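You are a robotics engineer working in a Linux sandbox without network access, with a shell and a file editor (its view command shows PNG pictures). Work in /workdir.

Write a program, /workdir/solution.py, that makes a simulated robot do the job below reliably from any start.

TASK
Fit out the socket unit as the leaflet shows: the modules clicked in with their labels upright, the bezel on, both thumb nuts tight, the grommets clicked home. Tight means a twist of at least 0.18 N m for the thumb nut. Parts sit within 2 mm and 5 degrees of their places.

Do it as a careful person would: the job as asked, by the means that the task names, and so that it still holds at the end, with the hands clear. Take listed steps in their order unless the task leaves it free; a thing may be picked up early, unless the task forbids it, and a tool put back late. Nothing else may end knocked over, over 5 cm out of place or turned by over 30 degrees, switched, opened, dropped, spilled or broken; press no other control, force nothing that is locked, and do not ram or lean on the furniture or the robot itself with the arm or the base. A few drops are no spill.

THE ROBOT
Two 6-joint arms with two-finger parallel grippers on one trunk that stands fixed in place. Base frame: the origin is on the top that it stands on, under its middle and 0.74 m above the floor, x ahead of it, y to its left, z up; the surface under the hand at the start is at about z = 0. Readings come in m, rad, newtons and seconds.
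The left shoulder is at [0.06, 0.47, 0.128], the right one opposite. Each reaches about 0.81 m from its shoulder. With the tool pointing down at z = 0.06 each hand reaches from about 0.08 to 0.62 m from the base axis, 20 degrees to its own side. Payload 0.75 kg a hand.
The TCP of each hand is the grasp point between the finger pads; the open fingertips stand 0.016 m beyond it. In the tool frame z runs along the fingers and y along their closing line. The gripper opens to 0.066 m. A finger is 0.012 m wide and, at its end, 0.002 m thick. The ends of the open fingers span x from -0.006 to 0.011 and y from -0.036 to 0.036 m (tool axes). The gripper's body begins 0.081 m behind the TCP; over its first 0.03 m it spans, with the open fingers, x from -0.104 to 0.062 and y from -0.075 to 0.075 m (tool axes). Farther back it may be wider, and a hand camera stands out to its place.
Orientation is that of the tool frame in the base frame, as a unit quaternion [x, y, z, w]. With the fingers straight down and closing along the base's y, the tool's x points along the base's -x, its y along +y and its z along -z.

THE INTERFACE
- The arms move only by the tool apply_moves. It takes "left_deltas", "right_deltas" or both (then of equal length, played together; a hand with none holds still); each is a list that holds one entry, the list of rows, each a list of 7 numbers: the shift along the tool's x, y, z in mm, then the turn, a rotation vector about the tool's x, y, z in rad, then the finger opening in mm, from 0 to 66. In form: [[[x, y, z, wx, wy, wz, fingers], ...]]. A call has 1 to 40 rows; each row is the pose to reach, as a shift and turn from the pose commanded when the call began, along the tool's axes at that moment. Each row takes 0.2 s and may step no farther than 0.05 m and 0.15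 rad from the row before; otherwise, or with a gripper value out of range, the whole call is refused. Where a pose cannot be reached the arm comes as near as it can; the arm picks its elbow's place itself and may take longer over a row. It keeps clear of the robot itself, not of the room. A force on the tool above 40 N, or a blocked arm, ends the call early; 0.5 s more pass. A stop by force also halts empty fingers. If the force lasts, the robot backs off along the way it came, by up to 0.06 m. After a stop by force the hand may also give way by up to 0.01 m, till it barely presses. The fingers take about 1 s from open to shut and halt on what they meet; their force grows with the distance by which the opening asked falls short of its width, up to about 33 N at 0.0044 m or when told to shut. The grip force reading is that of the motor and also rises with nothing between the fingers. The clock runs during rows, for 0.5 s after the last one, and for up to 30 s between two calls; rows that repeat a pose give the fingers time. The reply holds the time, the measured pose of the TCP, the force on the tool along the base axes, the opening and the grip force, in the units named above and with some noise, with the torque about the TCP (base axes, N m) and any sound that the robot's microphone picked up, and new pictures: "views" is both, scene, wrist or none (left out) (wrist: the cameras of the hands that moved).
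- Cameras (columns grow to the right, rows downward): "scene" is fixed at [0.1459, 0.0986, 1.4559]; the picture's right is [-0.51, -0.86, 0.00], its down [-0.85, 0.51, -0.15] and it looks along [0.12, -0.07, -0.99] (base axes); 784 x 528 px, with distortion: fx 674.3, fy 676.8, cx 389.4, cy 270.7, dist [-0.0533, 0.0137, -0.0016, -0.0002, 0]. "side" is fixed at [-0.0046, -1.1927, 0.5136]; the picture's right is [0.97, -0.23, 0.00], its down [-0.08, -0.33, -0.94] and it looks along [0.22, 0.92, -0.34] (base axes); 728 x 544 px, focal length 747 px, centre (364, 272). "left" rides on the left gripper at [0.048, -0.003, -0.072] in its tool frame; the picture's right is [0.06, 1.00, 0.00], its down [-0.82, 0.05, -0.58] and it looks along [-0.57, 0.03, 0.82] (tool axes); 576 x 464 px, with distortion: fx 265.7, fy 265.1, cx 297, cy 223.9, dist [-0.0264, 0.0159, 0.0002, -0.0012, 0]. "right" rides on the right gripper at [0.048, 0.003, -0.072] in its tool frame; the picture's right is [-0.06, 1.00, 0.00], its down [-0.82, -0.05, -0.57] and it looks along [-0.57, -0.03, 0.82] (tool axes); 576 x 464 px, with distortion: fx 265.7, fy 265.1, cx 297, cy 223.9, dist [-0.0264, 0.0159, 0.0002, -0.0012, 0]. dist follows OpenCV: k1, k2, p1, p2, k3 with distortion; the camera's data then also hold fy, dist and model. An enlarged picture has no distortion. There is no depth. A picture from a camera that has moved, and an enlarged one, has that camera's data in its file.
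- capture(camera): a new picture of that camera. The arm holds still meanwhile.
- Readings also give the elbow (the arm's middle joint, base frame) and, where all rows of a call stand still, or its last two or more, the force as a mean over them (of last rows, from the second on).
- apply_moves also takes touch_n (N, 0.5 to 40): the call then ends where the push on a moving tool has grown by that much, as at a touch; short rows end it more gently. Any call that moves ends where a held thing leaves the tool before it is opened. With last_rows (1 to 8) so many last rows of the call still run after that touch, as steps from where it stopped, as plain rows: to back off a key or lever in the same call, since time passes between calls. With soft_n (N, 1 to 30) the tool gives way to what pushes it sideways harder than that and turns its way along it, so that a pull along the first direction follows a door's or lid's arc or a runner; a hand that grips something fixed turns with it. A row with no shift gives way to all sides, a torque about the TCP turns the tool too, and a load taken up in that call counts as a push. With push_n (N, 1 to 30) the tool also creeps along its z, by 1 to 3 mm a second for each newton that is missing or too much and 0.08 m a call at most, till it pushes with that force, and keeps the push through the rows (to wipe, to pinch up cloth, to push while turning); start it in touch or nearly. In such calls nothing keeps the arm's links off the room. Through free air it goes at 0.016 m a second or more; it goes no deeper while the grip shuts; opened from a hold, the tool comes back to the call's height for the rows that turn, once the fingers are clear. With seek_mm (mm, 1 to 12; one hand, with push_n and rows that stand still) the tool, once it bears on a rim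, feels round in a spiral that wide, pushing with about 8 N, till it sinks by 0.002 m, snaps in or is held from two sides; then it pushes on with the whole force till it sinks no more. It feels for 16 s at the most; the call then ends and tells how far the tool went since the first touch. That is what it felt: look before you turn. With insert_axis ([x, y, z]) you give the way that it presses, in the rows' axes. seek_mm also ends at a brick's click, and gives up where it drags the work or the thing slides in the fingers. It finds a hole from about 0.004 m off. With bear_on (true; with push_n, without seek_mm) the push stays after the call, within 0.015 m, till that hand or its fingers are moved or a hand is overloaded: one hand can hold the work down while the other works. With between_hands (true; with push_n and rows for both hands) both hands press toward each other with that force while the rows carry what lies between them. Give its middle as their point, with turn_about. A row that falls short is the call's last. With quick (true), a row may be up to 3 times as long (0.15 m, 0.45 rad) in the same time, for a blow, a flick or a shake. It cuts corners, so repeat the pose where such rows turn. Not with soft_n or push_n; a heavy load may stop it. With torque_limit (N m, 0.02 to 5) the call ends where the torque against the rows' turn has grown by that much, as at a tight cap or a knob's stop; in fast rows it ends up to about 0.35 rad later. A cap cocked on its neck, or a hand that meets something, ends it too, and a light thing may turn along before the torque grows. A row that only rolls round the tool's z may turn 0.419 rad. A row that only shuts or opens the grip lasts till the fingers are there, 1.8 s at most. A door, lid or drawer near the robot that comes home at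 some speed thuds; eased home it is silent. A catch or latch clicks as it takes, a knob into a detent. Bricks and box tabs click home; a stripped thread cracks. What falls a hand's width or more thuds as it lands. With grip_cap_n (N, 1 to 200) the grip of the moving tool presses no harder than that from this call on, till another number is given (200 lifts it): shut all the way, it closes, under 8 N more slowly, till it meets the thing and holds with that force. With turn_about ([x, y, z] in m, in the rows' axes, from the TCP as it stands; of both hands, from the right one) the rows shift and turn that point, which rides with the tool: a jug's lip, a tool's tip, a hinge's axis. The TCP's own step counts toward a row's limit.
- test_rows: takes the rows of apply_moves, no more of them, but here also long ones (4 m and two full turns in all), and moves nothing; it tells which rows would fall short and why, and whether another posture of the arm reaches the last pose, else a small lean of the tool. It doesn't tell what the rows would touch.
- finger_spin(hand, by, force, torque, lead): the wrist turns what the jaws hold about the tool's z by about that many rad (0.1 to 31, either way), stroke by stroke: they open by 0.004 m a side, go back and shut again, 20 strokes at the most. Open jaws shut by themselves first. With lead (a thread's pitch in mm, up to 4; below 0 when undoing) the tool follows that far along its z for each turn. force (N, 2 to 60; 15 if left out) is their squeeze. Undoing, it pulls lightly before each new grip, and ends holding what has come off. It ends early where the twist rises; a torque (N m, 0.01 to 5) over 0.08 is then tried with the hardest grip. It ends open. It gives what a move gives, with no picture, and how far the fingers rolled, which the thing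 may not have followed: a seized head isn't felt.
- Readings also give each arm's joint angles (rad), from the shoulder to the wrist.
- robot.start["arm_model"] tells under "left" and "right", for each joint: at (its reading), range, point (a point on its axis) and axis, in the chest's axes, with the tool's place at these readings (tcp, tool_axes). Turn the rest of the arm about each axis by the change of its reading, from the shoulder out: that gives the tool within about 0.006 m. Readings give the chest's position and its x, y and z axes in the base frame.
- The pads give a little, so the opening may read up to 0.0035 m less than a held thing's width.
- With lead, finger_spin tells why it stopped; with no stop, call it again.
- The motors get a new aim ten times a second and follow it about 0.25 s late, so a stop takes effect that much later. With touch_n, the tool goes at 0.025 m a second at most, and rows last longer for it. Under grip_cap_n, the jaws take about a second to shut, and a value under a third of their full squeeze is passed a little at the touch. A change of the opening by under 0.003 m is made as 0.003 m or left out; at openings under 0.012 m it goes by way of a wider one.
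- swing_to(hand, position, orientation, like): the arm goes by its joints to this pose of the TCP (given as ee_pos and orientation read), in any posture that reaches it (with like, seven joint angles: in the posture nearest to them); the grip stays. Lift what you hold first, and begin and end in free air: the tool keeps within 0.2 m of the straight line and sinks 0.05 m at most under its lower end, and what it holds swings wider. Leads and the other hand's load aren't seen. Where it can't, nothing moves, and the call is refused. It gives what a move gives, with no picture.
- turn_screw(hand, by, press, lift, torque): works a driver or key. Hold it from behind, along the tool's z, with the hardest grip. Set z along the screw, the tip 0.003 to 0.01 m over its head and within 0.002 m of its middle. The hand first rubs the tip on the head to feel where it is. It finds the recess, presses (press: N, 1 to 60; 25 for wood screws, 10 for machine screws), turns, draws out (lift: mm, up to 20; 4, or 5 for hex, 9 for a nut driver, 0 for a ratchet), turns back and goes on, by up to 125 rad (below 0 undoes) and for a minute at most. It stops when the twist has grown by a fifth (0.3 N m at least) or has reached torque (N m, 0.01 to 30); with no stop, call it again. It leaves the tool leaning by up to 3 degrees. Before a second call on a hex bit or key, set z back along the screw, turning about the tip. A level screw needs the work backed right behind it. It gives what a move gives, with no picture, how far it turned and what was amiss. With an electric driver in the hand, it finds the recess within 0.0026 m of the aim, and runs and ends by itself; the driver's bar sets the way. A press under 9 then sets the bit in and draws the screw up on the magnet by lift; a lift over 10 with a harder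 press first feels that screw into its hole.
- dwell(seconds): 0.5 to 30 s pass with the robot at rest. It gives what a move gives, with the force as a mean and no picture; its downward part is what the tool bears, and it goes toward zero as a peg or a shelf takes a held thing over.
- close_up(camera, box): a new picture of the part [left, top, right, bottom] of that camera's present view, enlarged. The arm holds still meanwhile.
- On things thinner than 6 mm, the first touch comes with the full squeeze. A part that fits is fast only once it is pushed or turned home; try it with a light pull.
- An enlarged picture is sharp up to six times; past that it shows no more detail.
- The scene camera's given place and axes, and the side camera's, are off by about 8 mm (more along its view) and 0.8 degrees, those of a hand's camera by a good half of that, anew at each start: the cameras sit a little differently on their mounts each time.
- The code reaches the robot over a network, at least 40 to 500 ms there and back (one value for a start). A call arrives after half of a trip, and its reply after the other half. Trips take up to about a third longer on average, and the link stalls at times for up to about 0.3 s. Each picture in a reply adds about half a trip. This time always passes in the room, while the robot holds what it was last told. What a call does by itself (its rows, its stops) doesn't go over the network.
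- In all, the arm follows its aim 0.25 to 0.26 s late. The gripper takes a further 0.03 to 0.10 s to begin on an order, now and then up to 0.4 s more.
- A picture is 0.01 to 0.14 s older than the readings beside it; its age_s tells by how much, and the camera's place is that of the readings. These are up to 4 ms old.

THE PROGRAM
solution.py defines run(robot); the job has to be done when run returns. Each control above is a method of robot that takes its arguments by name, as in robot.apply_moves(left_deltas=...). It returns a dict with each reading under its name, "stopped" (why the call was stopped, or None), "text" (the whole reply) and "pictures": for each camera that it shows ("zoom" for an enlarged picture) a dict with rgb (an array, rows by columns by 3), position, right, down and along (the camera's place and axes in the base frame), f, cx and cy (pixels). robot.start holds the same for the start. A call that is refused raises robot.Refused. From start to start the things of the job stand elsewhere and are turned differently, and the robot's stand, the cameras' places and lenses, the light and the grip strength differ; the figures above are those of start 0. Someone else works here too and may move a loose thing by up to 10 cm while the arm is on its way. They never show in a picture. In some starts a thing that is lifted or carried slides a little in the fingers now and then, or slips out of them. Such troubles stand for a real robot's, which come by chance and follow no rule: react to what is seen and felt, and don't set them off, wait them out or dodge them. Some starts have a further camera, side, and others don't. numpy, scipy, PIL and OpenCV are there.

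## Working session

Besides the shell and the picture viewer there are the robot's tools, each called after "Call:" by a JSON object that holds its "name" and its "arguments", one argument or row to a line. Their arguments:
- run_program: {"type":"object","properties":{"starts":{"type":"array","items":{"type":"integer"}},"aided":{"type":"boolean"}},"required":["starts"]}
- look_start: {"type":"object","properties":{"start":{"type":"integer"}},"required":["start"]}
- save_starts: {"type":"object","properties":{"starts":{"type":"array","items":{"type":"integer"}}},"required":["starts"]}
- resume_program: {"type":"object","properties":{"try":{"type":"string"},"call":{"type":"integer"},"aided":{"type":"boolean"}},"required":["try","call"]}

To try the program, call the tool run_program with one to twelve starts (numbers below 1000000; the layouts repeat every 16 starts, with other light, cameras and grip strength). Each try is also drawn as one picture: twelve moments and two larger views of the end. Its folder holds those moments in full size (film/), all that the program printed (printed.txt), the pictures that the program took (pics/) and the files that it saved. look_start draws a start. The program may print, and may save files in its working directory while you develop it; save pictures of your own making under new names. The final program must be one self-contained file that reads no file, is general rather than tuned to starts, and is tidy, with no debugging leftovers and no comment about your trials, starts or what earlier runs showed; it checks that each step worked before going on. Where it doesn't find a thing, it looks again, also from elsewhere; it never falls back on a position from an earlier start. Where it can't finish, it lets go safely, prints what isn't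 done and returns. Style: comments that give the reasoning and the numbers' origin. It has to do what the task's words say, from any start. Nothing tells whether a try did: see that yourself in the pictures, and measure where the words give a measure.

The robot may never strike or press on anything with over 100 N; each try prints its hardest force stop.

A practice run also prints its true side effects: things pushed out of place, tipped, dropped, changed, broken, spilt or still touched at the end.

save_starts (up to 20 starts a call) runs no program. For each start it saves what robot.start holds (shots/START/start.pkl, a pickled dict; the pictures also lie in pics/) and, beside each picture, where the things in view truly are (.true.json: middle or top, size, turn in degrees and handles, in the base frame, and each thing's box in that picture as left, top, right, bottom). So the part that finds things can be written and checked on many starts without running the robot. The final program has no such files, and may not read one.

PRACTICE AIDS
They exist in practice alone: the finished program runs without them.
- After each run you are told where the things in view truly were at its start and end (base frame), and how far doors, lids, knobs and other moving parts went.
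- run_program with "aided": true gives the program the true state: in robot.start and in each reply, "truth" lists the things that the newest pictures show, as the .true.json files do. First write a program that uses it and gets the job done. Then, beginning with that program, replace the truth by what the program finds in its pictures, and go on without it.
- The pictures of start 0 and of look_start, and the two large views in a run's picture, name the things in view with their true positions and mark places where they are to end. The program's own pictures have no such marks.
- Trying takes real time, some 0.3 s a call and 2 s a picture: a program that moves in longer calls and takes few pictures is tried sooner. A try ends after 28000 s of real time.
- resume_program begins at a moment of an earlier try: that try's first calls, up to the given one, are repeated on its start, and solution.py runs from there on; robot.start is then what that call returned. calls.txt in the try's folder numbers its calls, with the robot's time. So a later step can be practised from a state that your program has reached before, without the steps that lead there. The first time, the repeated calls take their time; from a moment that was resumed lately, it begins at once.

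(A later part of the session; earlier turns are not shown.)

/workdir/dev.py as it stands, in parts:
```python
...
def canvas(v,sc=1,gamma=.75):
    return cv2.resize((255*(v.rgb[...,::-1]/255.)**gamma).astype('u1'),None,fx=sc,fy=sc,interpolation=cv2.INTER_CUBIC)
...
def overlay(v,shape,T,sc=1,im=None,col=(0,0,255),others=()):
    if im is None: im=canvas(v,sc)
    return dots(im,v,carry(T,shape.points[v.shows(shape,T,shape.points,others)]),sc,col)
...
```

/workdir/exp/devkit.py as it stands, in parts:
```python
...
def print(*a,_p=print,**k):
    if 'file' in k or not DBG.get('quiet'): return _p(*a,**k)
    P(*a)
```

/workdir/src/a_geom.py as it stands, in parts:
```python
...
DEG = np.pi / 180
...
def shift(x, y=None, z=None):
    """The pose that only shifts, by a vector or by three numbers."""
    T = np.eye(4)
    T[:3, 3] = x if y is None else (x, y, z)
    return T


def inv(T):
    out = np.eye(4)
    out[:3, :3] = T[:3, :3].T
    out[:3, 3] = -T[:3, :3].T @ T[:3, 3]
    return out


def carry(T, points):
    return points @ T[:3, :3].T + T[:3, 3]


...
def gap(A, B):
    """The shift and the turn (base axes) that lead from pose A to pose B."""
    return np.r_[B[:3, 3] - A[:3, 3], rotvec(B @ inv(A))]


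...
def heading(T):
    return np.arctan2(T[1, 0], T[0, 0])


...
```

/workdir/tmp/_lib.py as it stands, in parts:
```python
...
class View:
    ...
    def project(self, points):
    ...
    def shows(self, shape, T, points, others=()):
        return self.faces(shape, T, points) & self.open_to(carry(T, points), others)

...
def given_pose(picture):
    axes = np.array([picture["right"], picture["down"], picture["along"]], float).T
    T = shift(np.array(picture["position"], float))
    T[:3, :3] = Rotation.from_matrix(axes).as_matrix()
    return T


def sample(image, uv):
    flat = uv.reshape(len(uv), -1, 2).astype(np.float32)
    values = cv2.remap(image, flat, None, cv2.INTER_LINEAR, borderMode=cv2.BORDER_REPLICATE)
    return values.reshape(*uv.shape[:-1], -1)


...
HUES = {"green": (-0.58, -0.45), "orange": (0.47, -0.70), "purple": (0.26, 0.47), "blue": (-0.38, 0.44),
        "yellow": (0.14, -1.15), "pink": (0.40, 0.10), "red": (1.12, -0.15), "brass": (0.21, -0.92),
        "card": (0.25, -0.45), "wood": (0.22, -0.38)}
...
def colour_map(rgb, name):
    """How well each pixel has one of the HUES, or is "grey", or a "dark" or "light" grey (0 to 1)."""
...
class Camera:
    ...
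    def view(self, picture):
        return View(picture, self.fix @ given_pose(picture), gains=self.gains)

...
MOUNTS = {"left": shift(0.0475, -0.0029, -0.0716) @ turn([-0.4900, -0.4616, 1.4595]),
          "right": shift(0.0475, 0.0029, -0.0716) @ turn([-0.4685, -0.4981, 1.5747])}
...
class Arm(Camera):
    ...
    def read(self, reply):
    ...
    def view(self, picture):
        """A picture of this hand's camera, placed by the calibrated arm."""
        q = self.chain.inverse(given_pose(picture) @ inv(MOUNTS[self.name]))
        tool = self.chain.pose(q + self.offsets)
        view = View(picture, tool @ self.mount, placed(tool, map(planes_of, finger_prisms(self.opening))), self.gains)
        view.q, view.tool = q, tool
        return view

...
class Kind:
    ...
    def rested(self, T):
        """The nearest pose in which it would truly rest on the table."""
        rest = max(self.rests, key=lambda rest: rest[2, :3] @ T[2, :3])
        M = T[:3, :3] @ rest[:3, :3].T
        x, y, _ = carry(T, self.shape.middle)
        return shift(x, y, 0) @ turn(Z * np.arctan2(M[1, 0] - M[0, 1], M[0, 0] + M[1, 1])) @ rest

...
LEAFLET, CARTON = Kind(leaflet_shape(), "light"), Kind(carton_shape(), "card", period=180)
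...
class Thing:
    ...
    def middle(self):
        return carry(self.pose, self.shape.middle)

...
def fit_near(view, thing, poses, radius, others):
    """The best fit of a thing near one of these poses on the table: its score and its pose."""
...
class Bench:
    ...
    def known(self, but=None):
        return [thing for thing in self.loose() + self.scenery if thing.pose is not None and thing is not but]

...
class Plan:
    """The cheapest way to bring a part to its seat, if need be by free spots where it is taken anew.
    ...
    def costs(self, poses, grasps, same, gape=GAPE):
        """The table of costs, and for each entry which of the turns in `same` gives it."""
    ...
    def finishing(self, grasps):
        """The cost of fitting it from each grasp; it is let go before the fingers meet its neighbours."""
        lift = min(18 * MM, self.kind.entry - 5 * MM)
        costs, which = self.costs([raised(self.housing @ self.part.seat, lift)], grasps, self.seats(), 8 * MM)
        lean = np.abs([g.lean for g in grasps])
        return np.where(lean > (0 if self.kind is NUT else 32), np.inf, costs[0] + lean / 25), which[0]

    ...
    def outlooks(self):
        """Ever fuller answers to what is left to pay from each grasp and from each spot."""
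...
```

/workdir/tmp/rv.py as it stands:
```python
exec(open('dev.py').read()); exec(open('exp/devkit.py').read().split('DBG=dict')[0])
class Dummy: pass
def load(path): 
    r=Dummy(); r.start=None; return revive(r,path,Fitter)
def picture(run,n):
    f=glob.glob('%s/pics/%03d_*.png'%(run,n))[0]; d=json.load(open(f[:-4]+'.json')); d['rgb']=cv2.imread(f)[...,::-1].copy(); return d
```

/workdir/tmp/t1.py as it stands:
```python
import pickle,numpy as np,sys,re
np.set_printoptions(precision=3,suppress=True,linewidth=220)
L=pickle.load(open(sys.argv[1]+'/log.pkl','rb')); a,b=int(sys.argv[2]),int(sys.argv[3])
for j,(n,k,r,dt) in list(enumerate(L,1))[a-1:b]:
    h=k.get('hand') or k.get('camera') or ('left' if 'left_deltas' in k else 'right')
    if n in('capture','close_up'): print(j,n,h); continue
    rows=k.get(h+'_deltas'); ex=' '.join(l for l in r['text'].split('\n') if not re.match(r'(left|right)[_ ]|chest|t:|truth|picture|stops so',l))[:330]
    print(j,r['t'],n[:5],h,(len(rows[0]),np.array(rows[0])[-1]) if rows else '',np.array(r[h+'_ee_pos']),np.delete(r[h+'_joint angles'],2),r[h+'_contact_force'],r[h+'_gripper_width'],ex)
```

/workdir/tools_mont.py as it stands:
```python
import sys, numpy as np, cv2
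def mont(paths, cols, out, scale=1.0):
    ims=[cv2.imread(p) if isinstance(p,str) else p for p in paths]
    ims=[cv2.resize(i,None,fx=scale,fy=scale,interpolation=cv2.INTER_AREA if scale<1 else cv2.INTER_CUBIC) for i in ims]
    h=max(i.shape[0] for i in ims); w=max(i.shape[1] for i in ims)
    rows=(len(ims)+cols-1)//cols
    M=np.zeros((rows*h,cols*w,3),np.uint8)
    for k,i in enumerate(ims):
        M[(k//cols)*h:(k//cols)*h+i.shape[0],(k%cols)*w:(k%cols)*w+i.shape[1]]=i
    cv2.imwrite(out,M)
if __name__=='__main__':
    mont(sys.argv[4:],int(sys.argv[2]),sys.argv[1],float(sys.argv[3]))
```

View /workdir/tmp/m.png

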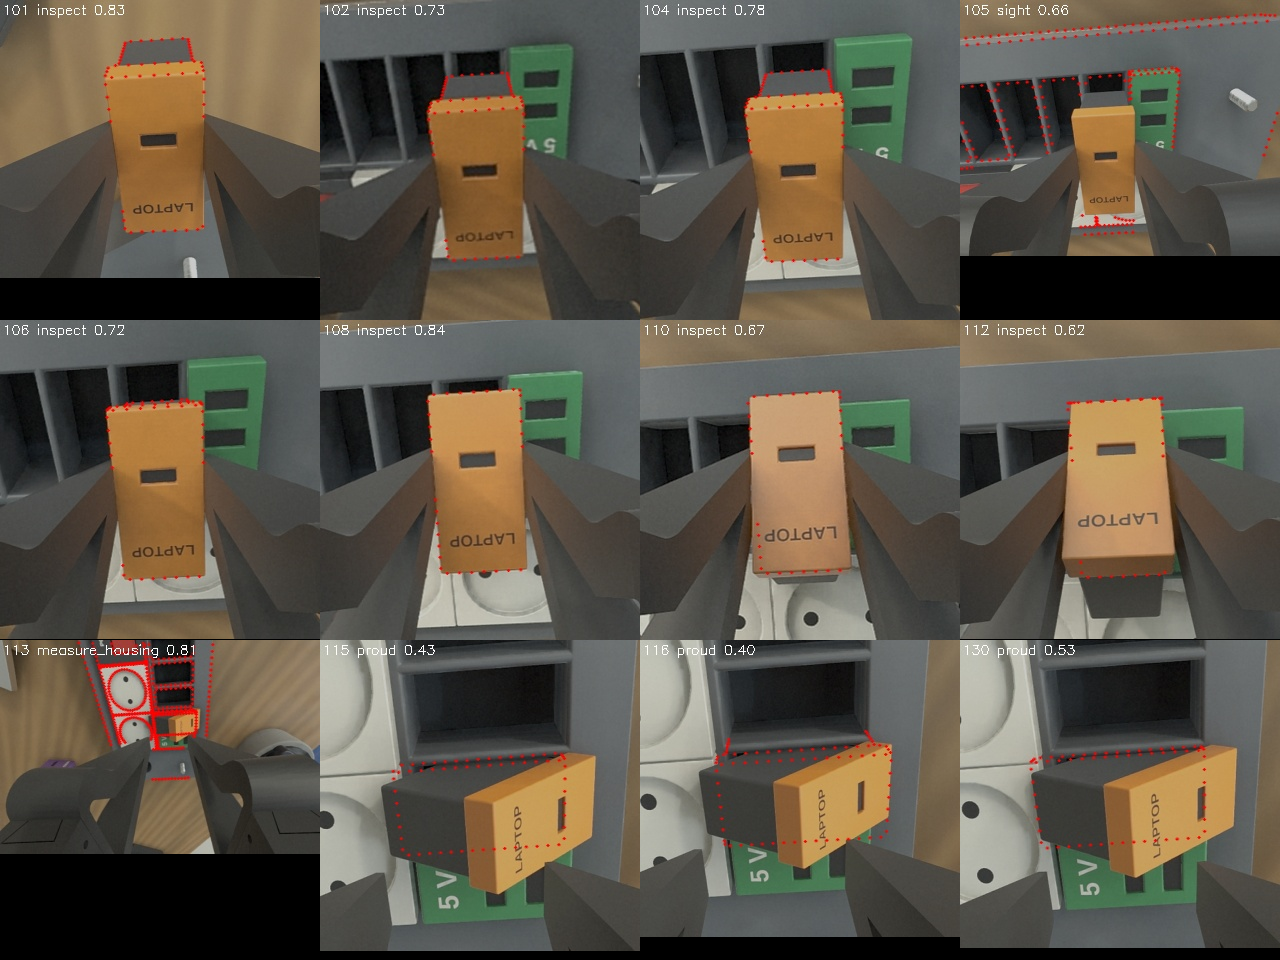

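```bash
cd /workdir && R=runs/033_start61; python tools_mont.py tmp/m.png 4 1 $R/dbg088.jpg $R/dbg089.jpg $R/dbg090.jpg $R/dbg093.jpg $R/dbg094.jpg $R/dbg095.jpg $R/dbg097.jpg $R/dbg100.jpg; timeout 60 python tmp/t1.py $R 290 316 | cut -c1-260; sed -n 288,300p $R/calls.txt | cut -c1-100
```

```text
290 589.1 apply left (21, array([ 146.226,  224.064, -121.64 ,   -0.028,    0.029,   -0.512,   28.   ])) [0.298 0.249 0.273] [ 0.766 -0.101  1.538 -0.026  1.714  0.171] [5.2, -6.4, 3.0] 0.0273 
291 594.0 apply left (21, array([186.358, 119.794, -52.466,  -0.007,   0.029,  -0.546,  28.   ])) [0.208 0.453 0.333] [ 0.154 -0.606  1.751 -0.035  2.011  0.089] [3.5, -2.0, 4.7] 0.0273 
292 597.6 apply right (14, array([-100.115,   86.941,  106.333,   -0.013,    0.01 ,    0.087,   58.8  ])) [ 0.312 -0.394  0.22 ] [ 0.34  -0.288  1.904 -0.063  1.567  0.494] [1.1, -0.1, 3.3] 0.0588 
293 600.9 apply right (13, array([-11.824,  88.462, 133.172,  -0.007,   0.017,   0.113,  58.8  ])) [ 0.336 -0.317  0.081] [ 0.529  0.023  2.058 -0.038  1.124  0.813] [1.0, 0.2, 3.8] 0.0588 
294 capture scene
295 close_up scene
296 close_up scene
297 close_up scene
298 close_up right
299 605.9 apply right (2, array([ 1.659, -0.601, 21.107,  0.004, -0.006, -0.022, 58.8  ])) [ 0.333 -0.318  0.06 ] [ 0.531  0.049  2.107 -0.038  1.045  0.806] [1.3, 0.9, 3.7] 0.0588 
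300 607.5 apply right (4, array([ 0.681,  3.593, 32.813, -0.005,  0.004, -0.009, 58.8  ])) [ 0.333 -0.316  0.027] [ 0.534  0.119  2.15  -0.038  0.93   0.799] [2.0, -0.7, 4.0] 0.0588 
301 609.1 apply right (1, array([0., 0., 0., 0., 0., 0., 0.])) [ 0.332 -0.316  0.026] [ 0.534  0.12   2.152 -0.038  0.929  0.799] [4.0, 2.3, 8.3] 0.0438 
302 610.9 apply right (5, array([ -7.374,  -1.214, -68.068,  -0.017,  -0.034,   0.025,   0.   ])) [ 0.337 -0.317  0.084] [ 0.531  0.012  2.059 -0.045  1.121  0.806] [-0.8, 0.8, -5.3] 0.0438 
303 close_up right
304 616.7 apply right (15, array([44.456, 49.272,  6.474,  0.044, -0.036, -1.402,  0.   ])) [ 0.308 -0.259  0.081] [ 0.757  0.031  2.051 -0.098  1.089 -0.333] [-2.8, -3.3, -1.6] 0.0438 
305 620.3 apply right (14, array([-30.133,  65.978,  -2.752,   0.069,   0.014,  -1.497,   0.   ])) [ 0.262 -0.205  0.078] [ 1.     0.042  2.049 -0.154  1.056 -1.56 ] [-1.5, -1.5, 0.7] 0.0438 
306 close_up right
307 622.2 apply right (4, array([-7.939,  8.734, 52.586, -0.029, -0.012, -0.005,  0.   ])) [ 0.258 -0.208  0.029] [ 0.998  0.138  2.119 -0.157  0.915 -1.552] [0.9, 2.4, 3.2] 0.0438 
308 623.2 apply right (1, array([ 1.159, -8.471, -7.971,  0.032, -0.002, -0.001,  0.   ])) [ 0.26  -0.206  0.029] [ 0.998  0.14   2.115 -0.157  0.908 -1.555] [-1.2, -3.6, -3.5] 0.0438 
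309 624.3 apply right (2, array([-3.008,  7.895, 18.432, -0.028, -0.   , -0.003,  0.   ])) [ 0.26  -0.205  0.026] [ 0.997  0.145  2.122 -0.159  0.887 -1.553] [-1.6, -2.2, 27.4] 0.044 
310 625.5 apply right (1, array([ 0. ,  0. ,  0. ,  0. ,  0. ,  0. , 58.8])) [ 0.258 -0.208  0.018] [ 0.997  0.161  2.135 -0.159  0.869 -1.553] [0.8, 2.2, 3.9] 0.0588 
311 627.2 apply right (5, array([  9.985,  -3.969, -69.255,   0.028,   0.009,   0.014,  58.8  ])) [ 0.261 -0.208  0.077] [ 0.995  0.045  2.051 -0.15   1.068 -1.573] [0.1, 0.7, -6.3] 0.0588 
312 632.5 apply right (19, array([ 1.622, 18.098, 21.438, -0.39 , -0.152,  1.522, 58.8  ])) [ 0.256 -0.225  0.062] [ 0.794  0.141  2.     0.171  1.22  -0.374] [-4.1, -4.2, 0.4] 0.0588 
313 637.0 apply right (19, array([ -6.064,  -3.423, -10.829,  -0.381,   0.262,   1.538,  58.8  ])) [ 0.264 -0.22   0.071] [0.583 0.248 1.936 0.515 1.391 0.89 ] [-5.4, -4.3, 0.6] 0.0588 
314 capture scene
315 close_up scene
316 close_up scene
288 580.6 s apply_moves
289 582.7 s apply_moves
290 589.1 s apply_moves
291 594.0 s apply_moves
292 597.6 s apply_moves
293 600.9 s apply_moves
294 601.1 s capture
295 602.0 s close_up
296 602.7 s close_up
297 603.8 s close_up
298 604.4 s close_up
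299 605.9 s apply_moves
300 607.5 s apply_moves
```

View /workdir/tmp/m.png

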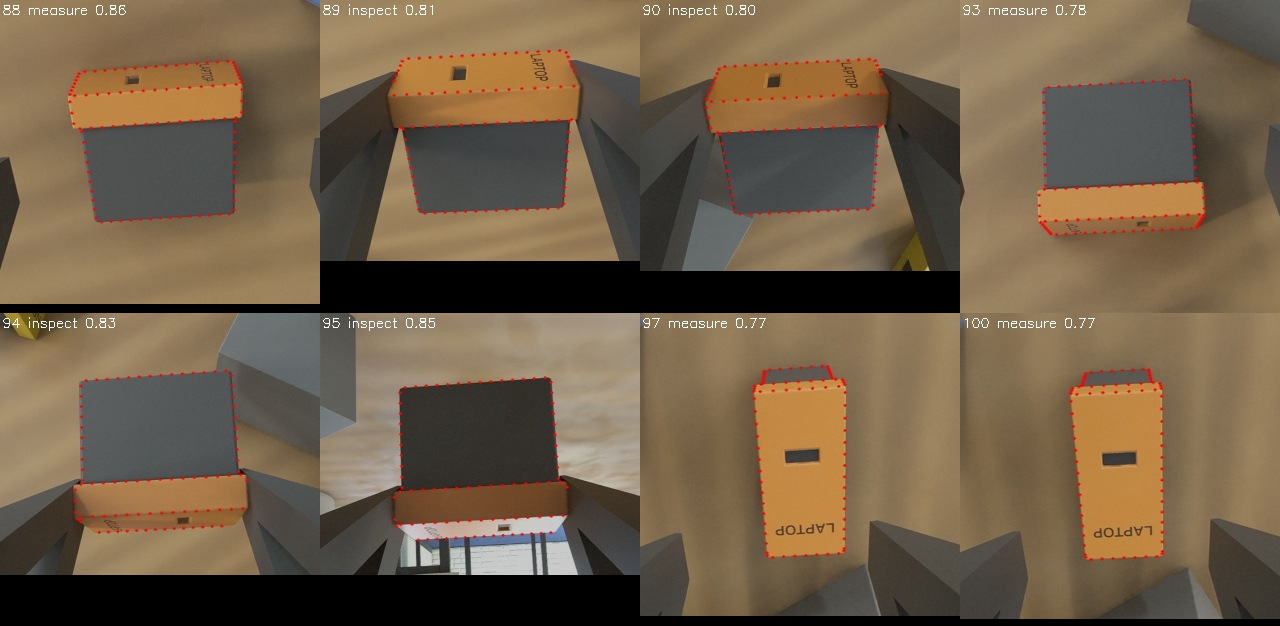

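```bash
cd /workdir && ls runs/033_start61/pics | grep -E "^(3[0-2][0-9]).*json" | tr '\n' ' '; cat > tmp/l1.py <<'EOF'
exec(open('tmp/rv.py').read())
run='runs/033_start61'
b=load(run+'/state3.pkl'); arm=b.arms[1]; p=b.parts[4]
print(arm.offsets/DEG, gap(MOUNTS['right'],arm.mount)*1000, b.arms[0].offsets/DEG, gap(MOUNTS['left'],b.arms[0].mount)*1000)
for f in sorted(glob.glob(run+'/pics/3[0-2]*_zoom.json')):
    d=json.load(open(f)); print(f[-13:],{k:(np.round(v,4).tolist() if not isinstance(v,str) else v) for k,v in d.items() if k not in('right','down')})
EOF
timeout 100 python tmp/l1.py | cut -c1-260; grep -h "inspect" runs/033_start{54,55,56,57,58,59,60}/out.txt | awk '{gsub(/[\[\]]/," "); d=sqrt($4*$4+$5*$5+$6*$6); if (d>3.5) print}' | cut -c1-80
```

```text
300_zoom.json 305_zoom.json 307_left.json 309_zoom.json 311_zoom.json 315_zoom.json 320_left.json 321_zoom.json [-1.74 -0.29  0.16  4.91 -1.   -3.26] [  6.5    0.76 -17.21   4.76   3.06  -0.62] [ 1.21 -0.47  0.77 -1.73 -1.32 -2.34] [ 2.74 -2.04 -2.71  1.06  2.81 -0.05]
300_zoom.json {'position': [0.274, 0.1379, 0.1742], 'along': [0.2868, -0.4727, -0.8333], 'f': 667.4, 'cx': 268.1, 'cy': 427.6, 'age_s': 0.09}
305_zoom.json {'position': [0.2731, 0.1375, 0.1736], 'along': [0.2871, -0.4701, -0.8346], 'f': 562.2, 'cx': 260.4, 'cy': 304.4, 'age_s': 0.076}
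309_zoom.json {'position': [0.2024, 0.0435, 0.1767], 'along': [-0.4869, -0.2687, -0.831], 'f': 431.0, 'cx': 264.1, 'cy': 328.9, 'age_s': 0.092}
311_zoom.json {'position': [0.2012, 0.042, 0.167], 'along': [-0.4794, -0.2624, -0.8375], 'f': 397.3, 'cx': 264.3, 'cy': 310.4, 'age_s': 0.086}
315_zoom.json {'position': [0.1999, 0.0431, 0.1483], 'along': [-0.473, -0.2694, -0.8388], 'f': 559.5, 'cx': 263.7, 'cy': 298.6, 'age_s': 0.085}
321_zoom.json {'position': [0.1335, 0.059, 0.214], 'along': [0.3117, -0.4749, -0.823], 'f': 779.0, 'cx': 264.9, 'cy': 486.9, 'age_s': 0.092}
    233 inspect 0.83   1.86 -3.32 -0.56 23.6  13.28 -0.15 
    151 inspect 0.83   2.45 -3.65  3.21 21.38 12.9   0.61 
    34 inspect 0.74   0.7  -0.17 -5.53  0.06  0.71  0.13 
    145 inspect 0.81  -0.38  0.11  3.62  0.61  0.74  0.25 
    112 inspect 0.64   -1.02   4.01   3.74 -12.62  -5.03  -0.5  
    4 inspect 0.71  -1.17 -0.95 -3.42 -0.25  0.23 -0.03 
    70 inspect 0.83  -0.61  0.08  3.74 -0.12 -0.12 -0.03 
    77 inspect 0.80   0.16  0.52 -3.75 -3.56  0.65 -0.08 
```

```bash
cd /workdir && cat > tmp/l2.py <<'EOF'
exec(open('tmp/rv.py').read())
for f in sorted(glob.glob('runs/0[23][0-9]_start*/state_s.pkl')):
    b=load(f); s=b.robot.first; out=[]
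    for arm in b.arms:
        T=shift(np.array(s[arm.name+'_ee_pos'])); T[:3,:3]=Rotation.from_quat(s[arm.name+'_orientation']).as_matrix()
        pic=s['pictures'][arm.name]
        out+=[arm.name[0],(gap(MOUNTS[arm.name],inv(T)@given_pose(pic))*1000).round(0)[:3],pic['f'],pic['rgb'].shape[1],(gap(MOUNTS[arm.name],arm.mount)*1000).round(0)[:3],(arm.offsets[1:3]/DEG).round(1)]
    print(f[5:16],*out)
EOF
timeout 100 python tmp/l2.py; grep -h "== survey" runs/033_*/out.txt | cut -c1-200
```

```text
029_start48 l [-0. -0.  0.] 265.7 576 [-7.  1.  3.] [0.2 0.3] r [-1.  0. -0.] 265.7 576 [ 3.  2. -9.] [-0.1 -0.3]
029_start49 l [ 0. -0.  0.] 265.7 576 [ 0. -7.  0.] [0.1 0.1] r [-1. -0.  0.] 265.7 576 [-2. -5.  3.] [ 0.2 -0.2]
029_start50 l [0. 0. 0.] 265.7 576 [ 0. -1. -9.] [-0.1 -0.4] r [ 1. -0. -0.] 265.7 576 [3. 0. 2.] [ 0.9 -0.7]
029_start51 l [-0.  0.  1.] 265.7 576 [  4.  -1. -11.] [-0.4 -0.3] r [ 0. -1.  0.] 265.7 576 [-0. -1. -7.] [-0.3  0.3]
029_start52 l [-0. -0.  0.] 265.7 576 [-5.  3.  7.] [ 0.1 -0.2] r [-0.  1. -0.] 265.7 576 [-3. -6. 10.] [ 0.  -0.2]
033_start54 l [-0.  0. -0.] 265.7 576 [-5.  2.  1.] [-0.1  0.1] r [0. 1. 0.] 265.7 576 [ 3. -9.  1.] [0.1 0.2]
033_start55 l [0. 0. 0.] 265.7 576 [-3. -2. 10.] [ 0.2 -0. ] r [ 0. -1.  0.] 265.7 576 [ 1. -1.  3.] [ 0.1 -0.2]
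033_start56 l [0. 0. 0.] 265.7 576 [-1. -0.  2.] [-0.   0.1] r [ 0. -1.  0.] 265.7 576 [ 2. -2.  3.] [ 0.4 -0.4]
033_start57 l [ 0. -0.  0.] 265.7 576 [-1. -1.  8.] [ 0.2 -0.5] r [-1. -1. -0.] 265.7 576 [-2.  6.  1.] [0.1 0.4]
033_start58 l [-0. -0.  0.] 265.7 576 [ 6.  2. -4.] [ 0.2 -0.4] r [ 0.  0. -0.] 265.7 576 [-2. -0.  3.] [-0.3 -0. ]
033_start59 l [0. 0. 0.] 265.7 576 [-5. -1. -1.] [-0.1 -0.4] r [ 1. -0. -0.] 265.7 576 [-0.  3.  1.] [ 0.4 -0.5]
033_start60 l [-0. -0.  0.] 265.7 576 [ 2. -3. -1.] [ 0.3 -0.7] r [-1. -0. -0.] 265.7 576 [ 0.  0. -2.] [0.  0.1]
033_start61 l [ 0. -0.  0.] 265.7 576 [ 3. -2. -3.] [-0.5  0.8] r [-4. -0.  5.] 265.7 576 [  6.   1. -17.] [-0.3  0.2]
== survey call 92 t=235 wall=172 cpu=33 [[1.1, 1.3, 1.0, 0.7, 1.0, 2.2, 2.1, 1.3, 1.9], [0.9, 1.0, 1.3, 0.8, 1.8, 0.6, 0.9]] [] 4
== survey call 87 t=252 wall=181 cpu=31 [[0.6, 1.2, 1.3, 0.8, 2.0, 2.1, 1.5, 0.5, 0.6], [1.0, 0.8, 0.7, 1.7, 2.0, 0.5, 1.5, 1.9, 0.9]] [] 4
== survey call 81 t=194 wall=166 cpu=31 [[1.1, 0.9, 0.9, 1.7, 2.1, 0.3, 1.0, 0.6, 1.4], [1.4, 0.9, 1.0, 0.9, 1.1, 0.9]] [] 4
== survey call 81 t=223 wall=164 cpu=30 [[2.2, 1.1, 1.7, 0.6, 1.6, 1.9, 1.4, 2.2], [1.6, 1.4, 1.6, 1.4, 1.1, 0.9, 0.9, 1.0]] [] 4
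== survey call 83 t=221 wall=162 cpu=30 [[2.1, 0.6, 1.1, 1.2, 1.2, 0.8], [1.2, 1.0, 1.7, 0.8, 1.9, 0.8, 1.5, 0.8, 1.6]] [] 4
== survey call 88 t=236 wall=187 cpu=34 [[2.2, 2.0, 1.4, 1.0, 1.0, 1.7, 1.7, 1.8, 1.4], [0.8, 1.1, 0.8, 0.6, 1.8, 1.0, 1.6, 1.0, 1.5]] [] 4
== survey call 112 t=325 wall=227 cpu=41 [[1.2, 0.7, 1.0, 0.7, 2.2, 1.4, 0.7, 1.3], [0.8, 0.8, 0.3, 0.8, 0.5, 2.1, 0.7, 0.9, 2.4]] [] 4
== survey call 89 t=225 wall=183 cpu=35 [[0.9, 1.1, 1.1, 0.8, 1.3, 2.0, 1.0, 1.0, 1.5], [1.9, 1.4, 1.7, 0.9, 2.0, 2.0, 2.1, 1.7]] [] 4
```

```bash
cd /workdir && cat > tmp/l3.py <<'EOF'
exec(open('tmp/rv.py').read())
import glob
def mount(s,name):
    T=shift(np.array(s[name+'_ee_pos'])); T[:3,:3]=Rotation.from_quat(s[name+'_orientation']).as_matrix()
    return gap(MOUNTS[name],inv(T)@given_pose(s['pictures'][name]))*1000
for f in sorted(glob.glob('runs/0[23][0-9]_start*/state_s.pkl'))[-8:]:
    s=pickle.load(open(f,'rb'))['start']; print(f[5:16],mount(s,'left').round(1),mount(s,'right').round(1))
for k in range(16):
    s=pickle.load(open('shots/%d/start.pkl'%k,'rb')); print(k,mount(s,'left').round(1),mount(s,'right').round(1))
print({k:v for k,v in s['pictures']['left'].items() if k!='rgb'},s['left_ee_pos'],s['left_orientation'])
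run='runs/033_start61'; L=pickle.load(open(run+'/log.pkl','rb')); print([ (n,list(r)) for n,k,r,dt in L if n=='close_up'][0])
s=pickle.load(open(run+'/state_s.pkl','rb'))['start']; print(s['text'][:2500])
EOF
timeout 100 python tmp/l3.py | cut -c1-700
```

```text
033_start54 [-0.   0.1 -0.1 -1.3 -0.2 -1.5] [ 0.2  0.7  0.   0.5 -1.  -1.2]
033_start55 [ 0.2  0.2  0.2 -0.4  0.3 -0. ] [ 0.4 -0.6  0.   0.3 -0.4  0.5]
033_start56 [ 0.3  0.1  0.2 -0.2 -0.6 -0.7] [ 0.2 -0.7  0.  -1.7 -1.4  1.7]
033_start57 [ 0.  -0.1  0.  -0.9 -2.1  2. ] [-0.8 -0.6 -0.2  0.3 -1.2 -1.1]
033_start58 [-0.  -0.1  0.  -2.  -0.6  0.3] [ 0.4  0.4 -0.1 -1.9  0.1  0.4]
033_start59 [ 0.3  0.2  0.  -0.9 -0.6 -1.2] [ 0.6 -0.  -0.2 -1.6 -0.9 -0.7]
033_start60 [-0.2 -0.1  0.  -0.7 -0.1 -1.5] [-0.8 -0.3 -0.3 -0.3 -1.4 -0.9]
033_start61 [ 0.1 -0.2  0.1 -2.6 -0.2  0.1] [-3.9 -0.   4.8 -1.8  1.1  0.5]
0 [ 0.2  0.1 -0.2  0.7  0.2 -1.7] [-0.5 -0.2  0.   0.3  0.2 -2.6]
1 [ 0.2  0.3  0.2 -0.1 -0.8 -0.5] [ 0.9  0.  -0.1 -0.4 -1.7 -0.6]
2 [ 0.   0.1  0.3 -0.5 -1.9 -1.3] [ 0.6  0.7 -0.2  0.1 -0.2  0.1]
3 [-0.3 -0.   0.3  1.7  1.9  2.3] [-0.4  0.8  0.1  2.4  0.3  2.8]
4 [ 0.1  0.  -0.1 -0.4 -1.3  0.2] [ 0.7  0.1 -0.2  0.7  0.5 -0.6]
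5 [ 0.2  0.2  0.2 -0.8 -0.8  1.9] [-0.3 -0.8  0.1 -1.3 -0.1  0.5]
6 [-0.6 -0.2  0.  -0.4 -0.3  0.4] [-0.8  0.6 -0.2 -0.3  0.1  0.1]
7 [-0.2 -0.   0.2 -0.1  0.2  0.7] [-0.3  0.3  0.   0.2 -0.   0.5]
8 [ 0.  -0.2  0.1 -1.2  2.3  0.3] [-0.2 -0.5  0.   0.4  0.5  0.1]
9 [ 0.2 -0.2 -0.1 -0.7 -0.8 -0.4] [-0.3 -0.5 -0.2  0.2  0.5  0.3]
10 [-0.1 -0.5  0.1 -0.8  0.9  1.2] [-0.6  0.2  0.2 -1.7  0.2  3. ]
11 [ 0.3  0.2  0.  -1.1  1.1 -1.5] [ 0.2 -0.7  0.  -0.2 -0.2  0.8]
12 [-0.2  0.   0.1 -0.9 -0.4 -1.7] [-0.1  0.9 -0.1 -1.  -0.1  0.6]
13 [-0.1 -0.2 -0.1  1.1 -0.6 -1.6] [-0.6 -0.2  0.1  0.5 -0.  -0.2]
14 [-0.2  0.1  0.  -2.2 -0.8  0.2] [ 0.5  0.3 -0.1  0.1  0.9  0.3]
15 [-0.3  0.3  0.2  0.8  1.1 -0.7] [ 0.1  0.8  0.   1.8  2.4 -0.8]
{'position': array([0.27, 0.15, 0.35]), 'right': array([-0.06,  1.  ,  0.01]), 'down': array([0.82, 0.04, 0.57]), 'along': array([ 0.56,  0.04, -0.82]), 'f': 265.7, 'cx': 297.0, 'cy': 223.9, 'fy': 265.1, 'dist': array([-0.03,  0.02,  0.  , -0.  ,  0.  ]), 'model': 'radial', 'age_s': 0.043} [0.3177, 0.1537, 0.276] [0.002, 1.0, 0.005, -0.005]
('close_up', ['stopped', 'text', '4.05 times; it has an f, cx and cy of its own'])
t: 0.0
left_ee_pos: [0.2705, 0.1006, 0.2777]
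left_orientation: [0.003, 1.0, 0.007, -0.004]
left_contact_force: [-0.3, -0.2, -0.3]
left_moment: [0.05, 0.05, -0.01]
left_gripper_width: 0.0659
left_grasp_force: 0.1
left_joint angles: [1.052, 0.274, 0.0, 1.038, 0.0, 1.845, 1.047]
left_elbow: [0.1278, 0.35, 0.4008]
right_ee_pos: [0.3545, -0.2205, 0.2272]
right_orientation: [-0.002, 1.0, -0.006, -0.005]
right_contact_force: [-0.1, 0.7, 0.5]
right_moment: [0.04, -0.03, -0.02]
right_gripper_width: 0.0659
right_grasp_force: 0.0
right_joint angles: [0.705, 0.101, 0.0, 1.449, -0.002, 1.609, 0.7]
right_elbow: [0.128, -0.4122, 0.421]
chest position: [-0.0001, -0.0001, 0.1279]
chest axes: [[1.0, 0.0, 0.0], [0.0, 1.0, 0.0], [0.0, 0.0, 1.0]]
```

```bash
cd /workdir && cat > tmp/l4.py <<'EOF'
exec(open('tmp/rv.py').read())
def pose(s,name):
    T=shift(np.array(s[name+'_ee_pos'])); T[:3,:3]=Rotation.from_quat(s[name+'_orientation']).as_matrix(); return T
for run in sorted(glob.glob('runs/033_start*')):
    L=pickle.load(open(run+'/log.pkl','rb')); F=sorted([f for f in glob.glob(run+'/pics/*.json') if not f.split('/')[-1].startswith('000')],key=lambda f:int(f.split('/')[-1].split('_')[0]))
    s=pickle.load(open(run+'/state_s.pkl','rb'))['start']
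    it=iter(F); last=None; out={'left':[],'right':[]}
    for n,k,r,dt in L:
        if n in('capture','close_up'):
            d=json.load(open(next(it)))
            if k['camera']!='scene' and last is not None: out[k['camera']].append(np.r_[gap(MOUNTS[k['camera']],inv(pose(last,k['camera']))@given_pose(d)),given_pose(d)[:3,3]-(pose(last,k['camera'])@MOUNTS[k['camera']])[:3,3]]*1000)
        elif 'left_ee_pos' in r: last=r
    for c in out:
        a=np.array(out[c]); print(run[-2:],c[0],len(a),np.median(a,axis=0).round(1),'mad',np.median(np.abs(a-np.median(a,axis=0)),axis=0).round(1),'start',(gap(MOUNTS[c],inv(pose(s,c))@given_pose(s['pictures'][c]))*1000)[:3].round(1))
EOF
timeout 200 python tmp/l4.py
```

```text
54 l 85 [ 0.   0.1  0.1 -0.6 -0.1 -1.3  0.1  0.  -0.1] mad [0.1 0.1 0.1 0.8 0.7 0.6 0.1 0.1 0.1] start [-0.   0.1 -0.1]
54 r 77 [-0.2  0.2  0.   0.1 -0.7 -2.1 -0.2  0.5  0. ] mad [0.3 0.3 0.2 0.9 0.7 0.6 0.1 0.1 0.1] start [0.2 0.7 0. ]
55 l 124 [ 0.1 -0.   0.1 -0.3 -0.2  1.1 -0.1  0.1 -0.1] mad [0.1 0.2 0.3 0.6 0.6 0.7 0.1 0.2 0.3] start [0.2 0.2 0.2]
55 r 60 [ 0.5  0.1 -0.1 -0.2 -0.4  0.8 -0.4 -0.6  0. ] mad [0.4 0.3 0.3 1.1 0.9 0.7 0.1 0.2 0.3] start [ 0.4 -0.6  0. ]
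56 l 119 [ 0.1  0.   0.2 -0.5  0.3  0.4 -0.1  0.  -0.1] mad [0.1 0.1 0.2 0.7 0.9 0.7 0.1 0.1 0.2] start [0.3 0.1 0.2]
56 r 59 [ 0.4 -0.3 -0.1 -0.8 -0.6 -0.3 -0.1 -0.6  0. ] mad [0.3 0.3 0.2 0.8 0.7 0.6 0.1 0.1 0.1] start [ 0.2 -0.7  0. ]
57 l 56 [-0.1 -0.   0.1 -0.9  0.3  0.9 -0.1 -0.2 -0.1] mad [0.2 0.2 0.2 1.1 1.  0.9 0.2 0.2 0.2] start [ 0.  -0.1  0. ]
57 r 81 [ 0.2 -0.5 -0.   0.1 -1.3  0.4  0.6 -0.6  0. ] mad [0.5 0.3 0.3 1.3 1.  1.  0.2 0.2 0.3] start [-0.8 -0.6 -0.2]
58 l 56 [-0.   0.1  0.1 -0.6  1.   0.5  0.1  0.  -0.1] mad [0.1 0.1 0.2 1.3 1.1 0.7 0.2 0.1 0.2] start [-0.  -0.1  0. ]
58 r 39 [-0.2 -0.1  0.2 -0.3 -1.   0.1 -0.3  0.5 -0. ] mad [0.3 0.3 0.3 0.9 1.  1.1 0.1 0.1 0.2] start [ 0.4  0.4 -0.1]
59 l 93 [ 0.1  0.1  0.  -0.6  0.3 -0.2  0.   0.1 -0.1] mad [0.2 0.2 0.3 0.9 0.8 0.6 0.1 0.2 0.3] start [0.3 0.2 0. ]
59 r 44 [ 0.   0.3  0.1 -0.3 -0.3 -1.  -0.6  0.3  0.1] mad [0.4 0.4 0.3 0.8 0.9 0.7 0.2 0.2 0.2] start [ 0.6 -0.  -0.2]
60 l 38 [-0.1 -0.   0.1 -0.6 -0.  -0.5 -0.  -0.2 -0.1] mad [0.4 0.1 0.2 0.4 0.9 0.9 0.1 0.2 0.2] start [-0.2 -0.1  0. ]
60 r 158 [-0.2 -0.6 -0.1  0.3 -0.9 -1.   0.8 -0.1  0.1] mad [0.3 0.3 0.4 0.6 0.9 0.7 0.2 0.1 0.3] start [-0.8 -0.3 -0.3]
61 l 43 [-0.   0.1  0.1 -0.6  1.1  0.1  0.1 -0.1 -0.1] mad [0.3 0.1 0.2 0.9 1.1 1.1 0.2 0.2 0.3] start [ 0.1 -0.2  0.1]
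61 r 43 [-3.4 -0.5  4.8 -0.5 -0.9 -0.4 -0.1  2.8 -4.7] mad [0.2 0.3 0.3 1.  1.  0.8 1.1 1.1 0.4] start [-3.9 -0.   4.8]
```

```bash
cd /workdir && sed -i 's/        a=np.array(out\[c\]); print.*/        a=np.array(out[c]); k=slice(0,3) if run.endswith("61") and c=="right" else slice(6,9); d=norm(a[:,k]-np.median(a[:,k],axis=0)); print(run[-2:],c[0],np.percentile(d,[50,75,90,97,100]),np.percentile(norm(a[:,3:6]),[50,90,100]),d[:9].round(1))/' tmp/l4.py && timeout 200 python tmp/l4.py
```

```text
54 l [0.34 0.44 0.58 0.87 1.36] [2.11 3.07 5.81] [0.1 0.3 0.5 0.2 0.4 0.4 0.3 0.2 0.1]
54 r [0.29 0.4  0.55 0.81 1.38] [2.83 4.46 8.84] [0.1 0.3 0.3 0.3 0.3 0.2 0.2 0.2 0.2]
55 l [0.44 0.69 0.98 1.62 3.28] [1.85 3.19 7.21] [0.4 0.3 1.  0.4 0.4 0.5 0.3 0.4 0.4]
55 r [0.46 0.68 1.   1.17 1.46] [2.08 4.12 9.67] [0.3 1.1 0.5 0.4 0.6 0.4 0.2 1.5 1. ]
56 l [0.35 0.46 0.62 0.86 1.03] [1.83 3.07 4.81] [0.6 0.3 0.1 0.4 0.5 0.5 0.5 0.3 0.1]
56 r [0.3  0.48 0.62 1.08 1.21] [1.82 3.46 5.85] [0.3 0.1 0.1 0.1 0.2 0.3 0.2 0.2 0.1]
57 l [0.45 0.84 1.04 1.89 3.01] [2.4  4.7  6.74] [0.4 0.2 1.  0.7 1.2 0.4 0.3 0.7 0.2]
57 r [0.46 0.61 0.74 1.18 1.89] [2.39 4.1  8.28] [0.6 0.3 0.5 0.2 0.7 0.8 0.3 0.3 0.5]
58 l [0.37 0.47 0.55 0.63 0.8 ] [2.62 3.6  5.13] [0.2 0.3 0.2 0.4 0.3 0.6 0.2 0.1 0.4]
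58 r [0.31 0.52 0.62 0.66 0.72] [2.5  3.86 5.72] [0.3 0.3 0.3 0.3 0.4 0.4 0.1 0.4 0.1]
59 l [0.41 0.68 0.96 1.08 1.34] [1.81 3.31 8.1 ] [0.7 0.2 0.4 0.3 0.3 0.4 0.3 0.5 0.1]
59 r [0.4  0.52 0.68 0.97 1.12] [2.04 4.04 5.27] [0.2 0.2 0.4 0.3 0.2 0.2 0.4 0.4 0.3]
60 l [0.47 0.74 0.96 1.19 2.53] [2.55 4.55 7.38] [0.9 0.4 0.3 0.6 0.7 0.4 0.3 0.3 0.5]
60 r [0.46 0.73 1.09 1.47 2.63] [ 2.27  3.78 10.42] [0.9 0.4 0.4 0.2 0.2 0.3 0.6 0.5 0.6]
61 l [0.46 0.68 0.94 1.25 1.32] [2.54 4.25 8.39] [0.4 0.6 0.5 0.7 0.2 0.5 0.3 0.3 0.4]
61 r [0.62 0.94 1.18 1.64 1.69] [2.65 5.4  7.08] [0.7 1.  0.3 0.5 0.7 0.9 1.3 0.8 1. ]
```

```bash
cd /workdir && R=runs/033_start54; sed -n '/== bezel/,$p' $R/out.txt | cut -c1-130 | sed -n 12,40p; python tools_mont.py tmp/m.png 4 1 $R/dbg21[4-9].jpg $R/dbg22[0-1].jpg; cat > tmp/p1.py <<'EOF'
exec(open('tmp/rv.py').read())
for f,k in [(sys.argv[1],int(sys.argv[2]))]:
    b=load(f); p=b.parts[k]; pl=Plan(b,p)
    print(f,p.name,p.middle(),p.pose[2,:3],'housing',b.housing.pose[:3,3])
    c,w=pl.costs([p.kind.rested(p.pose)],p.kind.grasps,p.kind.same); c=c[0]
    for a in (0,1): print(' take',a,[(g.yaw,g.lean,g.flip,round(float(x),1)) for g,x in zip(p.kind.grasps,c[a]) if x<np.inf])
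    h=pl.finishing(p.kind.grasps)[0]
    for a in (0,1): print(' fin',a,[(g.yaw,g.lean,g.flip,round(float(x),1)) for g,x in zip(p.kind.grasps,h[a]) if x<np.inf])
    for held,spots,lying in pl.outlooks(): print('  outlook',len(spots),np.isfinite(lying).sum(),np.isfinite(held).sum(axis=1),np.isfinite(held+c).sum())
    print([(t.kind is LEAFLET,t.kind is CARTON,t.pose[:3,3].round(3),round(heading(t.pose)/DEG)) for t in b.scenery])
EOF
timeout 100 python tmp/p1.py runs/033_start58/state7.pkl 7
```

```text
   grip 0.0268 0.028
   MISS [ 0.    0.01 -0.03  0.    0.02  0.  ]
    214 inspect 0.83 [-0.03 -0.18  0.98 -0.15 -0.21 -0.  ]
first thumb nut left 0 0 1 None
    215 inspect 0.77 [ 0.06 -0.14 -0.42 -0.14  0.08 -0.  ]
    216 measure_housing housing 0.17 [ 0.18  1.06 -0.45 -0.41  0.   -0.12]
Trying anew: the housing isn't where it was.
first thumb nut left 0 0 1 None
    217 inspect 0.76 [-0.   -0.    0.05  0.05  0.15  0.  ]
    218 measure_housing housing 0.18 [ 0.52  0.22 -1.84 -0.82 -0.26 -0.19]
Trying anew: the housing isn't where it was.
first thumb nut left 0 0 1 None
    219 inspect 0.74 [-0.05  0.1   0.32 -0.33  0.28 -0.  ]
    220 measure_housing housing 0.17 [ 0.1   0.25 -1.6  -0.79 -0.21 -0.19]
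Trying anew: the housing isn't where it was.
first thumb nut left 0 0 1 None
    221 inspect 0.76 [ 0.08 -0.12 -0.42  0.31 -0.21  0.  ]
    222 measure_housing housing 0.17 [ 0.17  0.65 -1.67 -0.76 -0.21 -0.2 ]
Trying anew: the housing isn't where it was.
first thumb nut left 0 0 1 None
    223 inspect 0.78 [-0.04  0.03  0.12 -0.1  -0.01 -0.  ]
    224 measure_housing housing 0.18 [ 0.39  0.3  -1.66 -0.79 -0.22 -0.2 ]
Trying anew: the housing isn't where it was.
first thumb nut left 0 0 1 None
    225 inspect 0.79 [ 0.02 -0.01 -0.03 -0.    0.06  0.  ]
    226 measure_housing housing 0.19 [ 0.33  0.1  -1.51 -0.85 -0.18 -0.23]
Trying anew: the housing isn't where it was.
first thumb nut left 0 0 1 None
    227 inspect 0.73 [-0.02  0.03  0.12  0.01  0.02  0.  ]
runs/033_start58/state7.pkl yellow network module [ 0.42 -0.33  0.01] [-1.   -0.    0.06] housing [0.17 0.05 0.04]
 take 0 []
 take 1 []
 fin 0 [(0, 0, 0, 0.0), (0, 0, 1, 0.0), (0, 12, 0, 0.5), (0, -12, 0, 0.5), (0, 12, 1, 0.5), (0, -12, 1, 0.5), (0, 22, 0, 0.9), (0, -22, 0, 0.9), (0, 22, 1, 0.9), (0, -22, 1, 0.9), (0, 32, 0, 1.6), (0, -32, 0, 1.5), (0, 32, 1, 1.5), (0, -32, 1, 1.6), (90, 0, 0, 0.0), (90, 0, 1, 0.0), (90, 12, 0, 0.5), (90, -12, 0, 0.5), (90, 12, 1, 0.5), (90, -12, 1, 0.5), (90, 22, 0, 1.0), (90, -22, 0, 1.0), (90, 22, 1, 1.0), (90, -22, 1, 1.0), (90, 32, 0, 1.4), (90, -32, 0, 1.5), (90, 32, 1, 1.5), (90, -32, 1, 1.4)]
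 fin 1 [(0, 0, 0, 0.0), (0, 0, 1, 0.0), (0, 12, 0, 0.5), (0, -12, 0, 0.5), (0, 12, 1, 0.5), (0, -12, 1, 0.5), (0, 22, 0, 1.6), (0, -22, 0, 0.9), (0, 22, 1, 0.9), (0, -22, 1, 1.6), (0, 32, 0, 2.0), (0, -32, 0, 1.5), (0, 32, 1, 1.5), (0, -32, 1, 2.0), (90, 0, 0, 0.1), (90, 0, 1, 0.1), (90, 12, 0, 0.5), (90, -12, 0, 0.5), (90, 12, 1, 0.5), (90, -12, 1, 0.5), (90, 22, 0, 1.0), (90, -22, 0, 1.0), (90, 22, 1, 1.0), (90, -22, 1, 1.0), (90, 32, 0, 1.4), (90, -32, 0, 1.5), (90, 32, 1, 1.5), (90, -32, 1, 1.4)]
  outlook 0 0 [28 28] 0
  outlook 360 360 [44 44] 0
  outlook 1440 1430 [70 70] 0
[(True, False, array([ 0.49,  0.03, -0.01]), -92), (False, True, array([0.58, 0.44, 0.09]), 88), (False, True, array([ 0.58, -0.42,  0.09]), 92), (False, False, array([ 0.38, -0.02,  0.01]), -93)]
```

View /workdir/tmp/m.png

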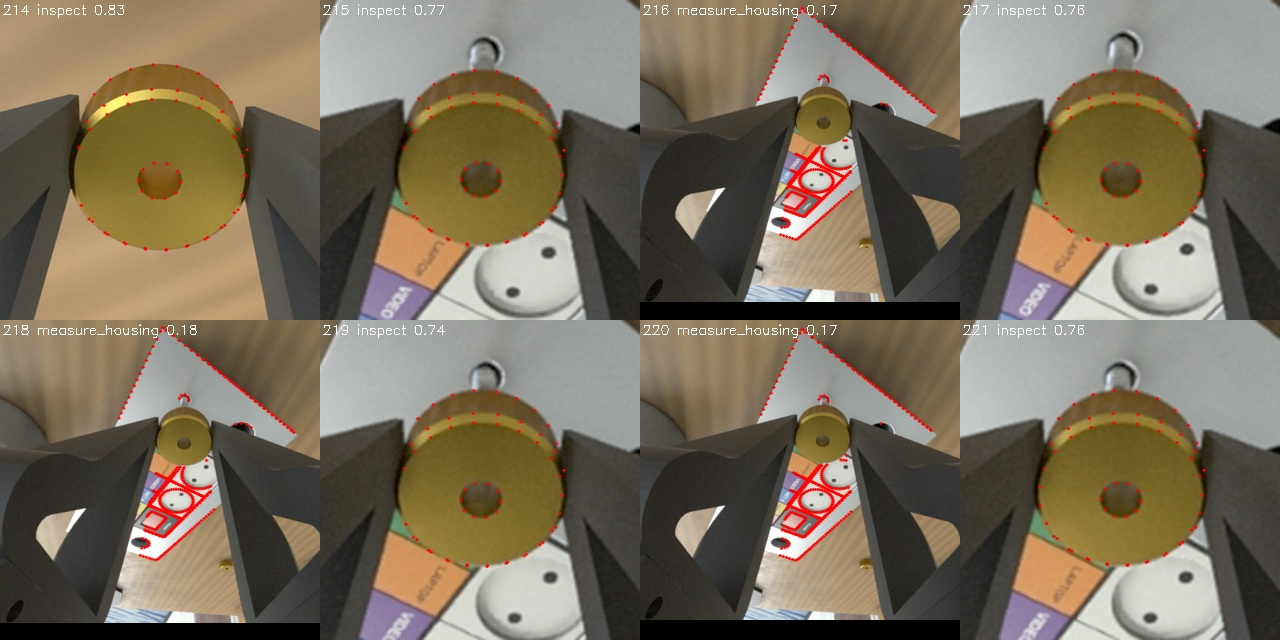

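```bash
cd /workdir && cat > tmp/as2.py <<'EOF'
exec(open('tmp/rv.py').read())
run='runs/033_start54'
b=load(run+'/state10.pkl'); c=b.arms[0]; c.opening=0.0268
b0=load(run+'/state9.pkl')
f=sorted(glob.glob(run+'/pics/*_left.png'),key=lambda f:int(f.split('/')[-1].split('_')[0]))[-1]; n=int(f.split('/')[-1].split('_')[0])
v=c.view(picture(run,n)); s,T=fit_near(v,b0.housing,[b0.housing.pose],0.012,()); print(s)
for name,p in b0.housing.shape.paint:
    p=p[v.shows(b0.housing.shape,T,p)]
    if len(p):
        col=sample(v.rgb,v.project(carry(T,p))[None])[0]; t=np.log(col+12.)
        print(name,len(p),colour_map(col,name).mean(),np.median(col,axis=0),np.median(t[:,[0,2]]-t[:,[1]],axis=0),HUES.get(name))
EOF
timeout 300 python tmp/as2.py; ls runs/033_start58/pics/*scene.png | tail -1
```

```text
0.17987996339797974
red 15 0.0059894696 [213. 156. 152.] [ 0.3  -0.03] (1.12, -0.15)
light 9 0.8733423 [164. 170. 167.] [-0.02 -0.02] None
runs/033_start58/pics/470_scene.png
```

```bash
cd /workdir && cat > tmp/top.py <<'EOF'
exec(open('tmp/rv.py').read())
run=sys.argv[1]; b=load(run+'/'+sys.argv[2])
fs=sorted(glob.glob(run+'/pics/*_scene.png'),key=lambda f:int(f.split('/')[-1].split('_')[0])); f=fs[int(sys.argv[3])]
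v=b.scene.view(picture(run,int(f.split('/')[-1].split('_')[0]))); im=canvas(v,2)
for t in b.known(): overlay(v,t.shape,t.pose,2,im)
cv2.imwrite('tmp/m.png',im[60:1000,300:1500])
EOF
timeout 100 python tmp/top.py runs/033_start58 state7.pkl -1
```

```text
(no output)
```

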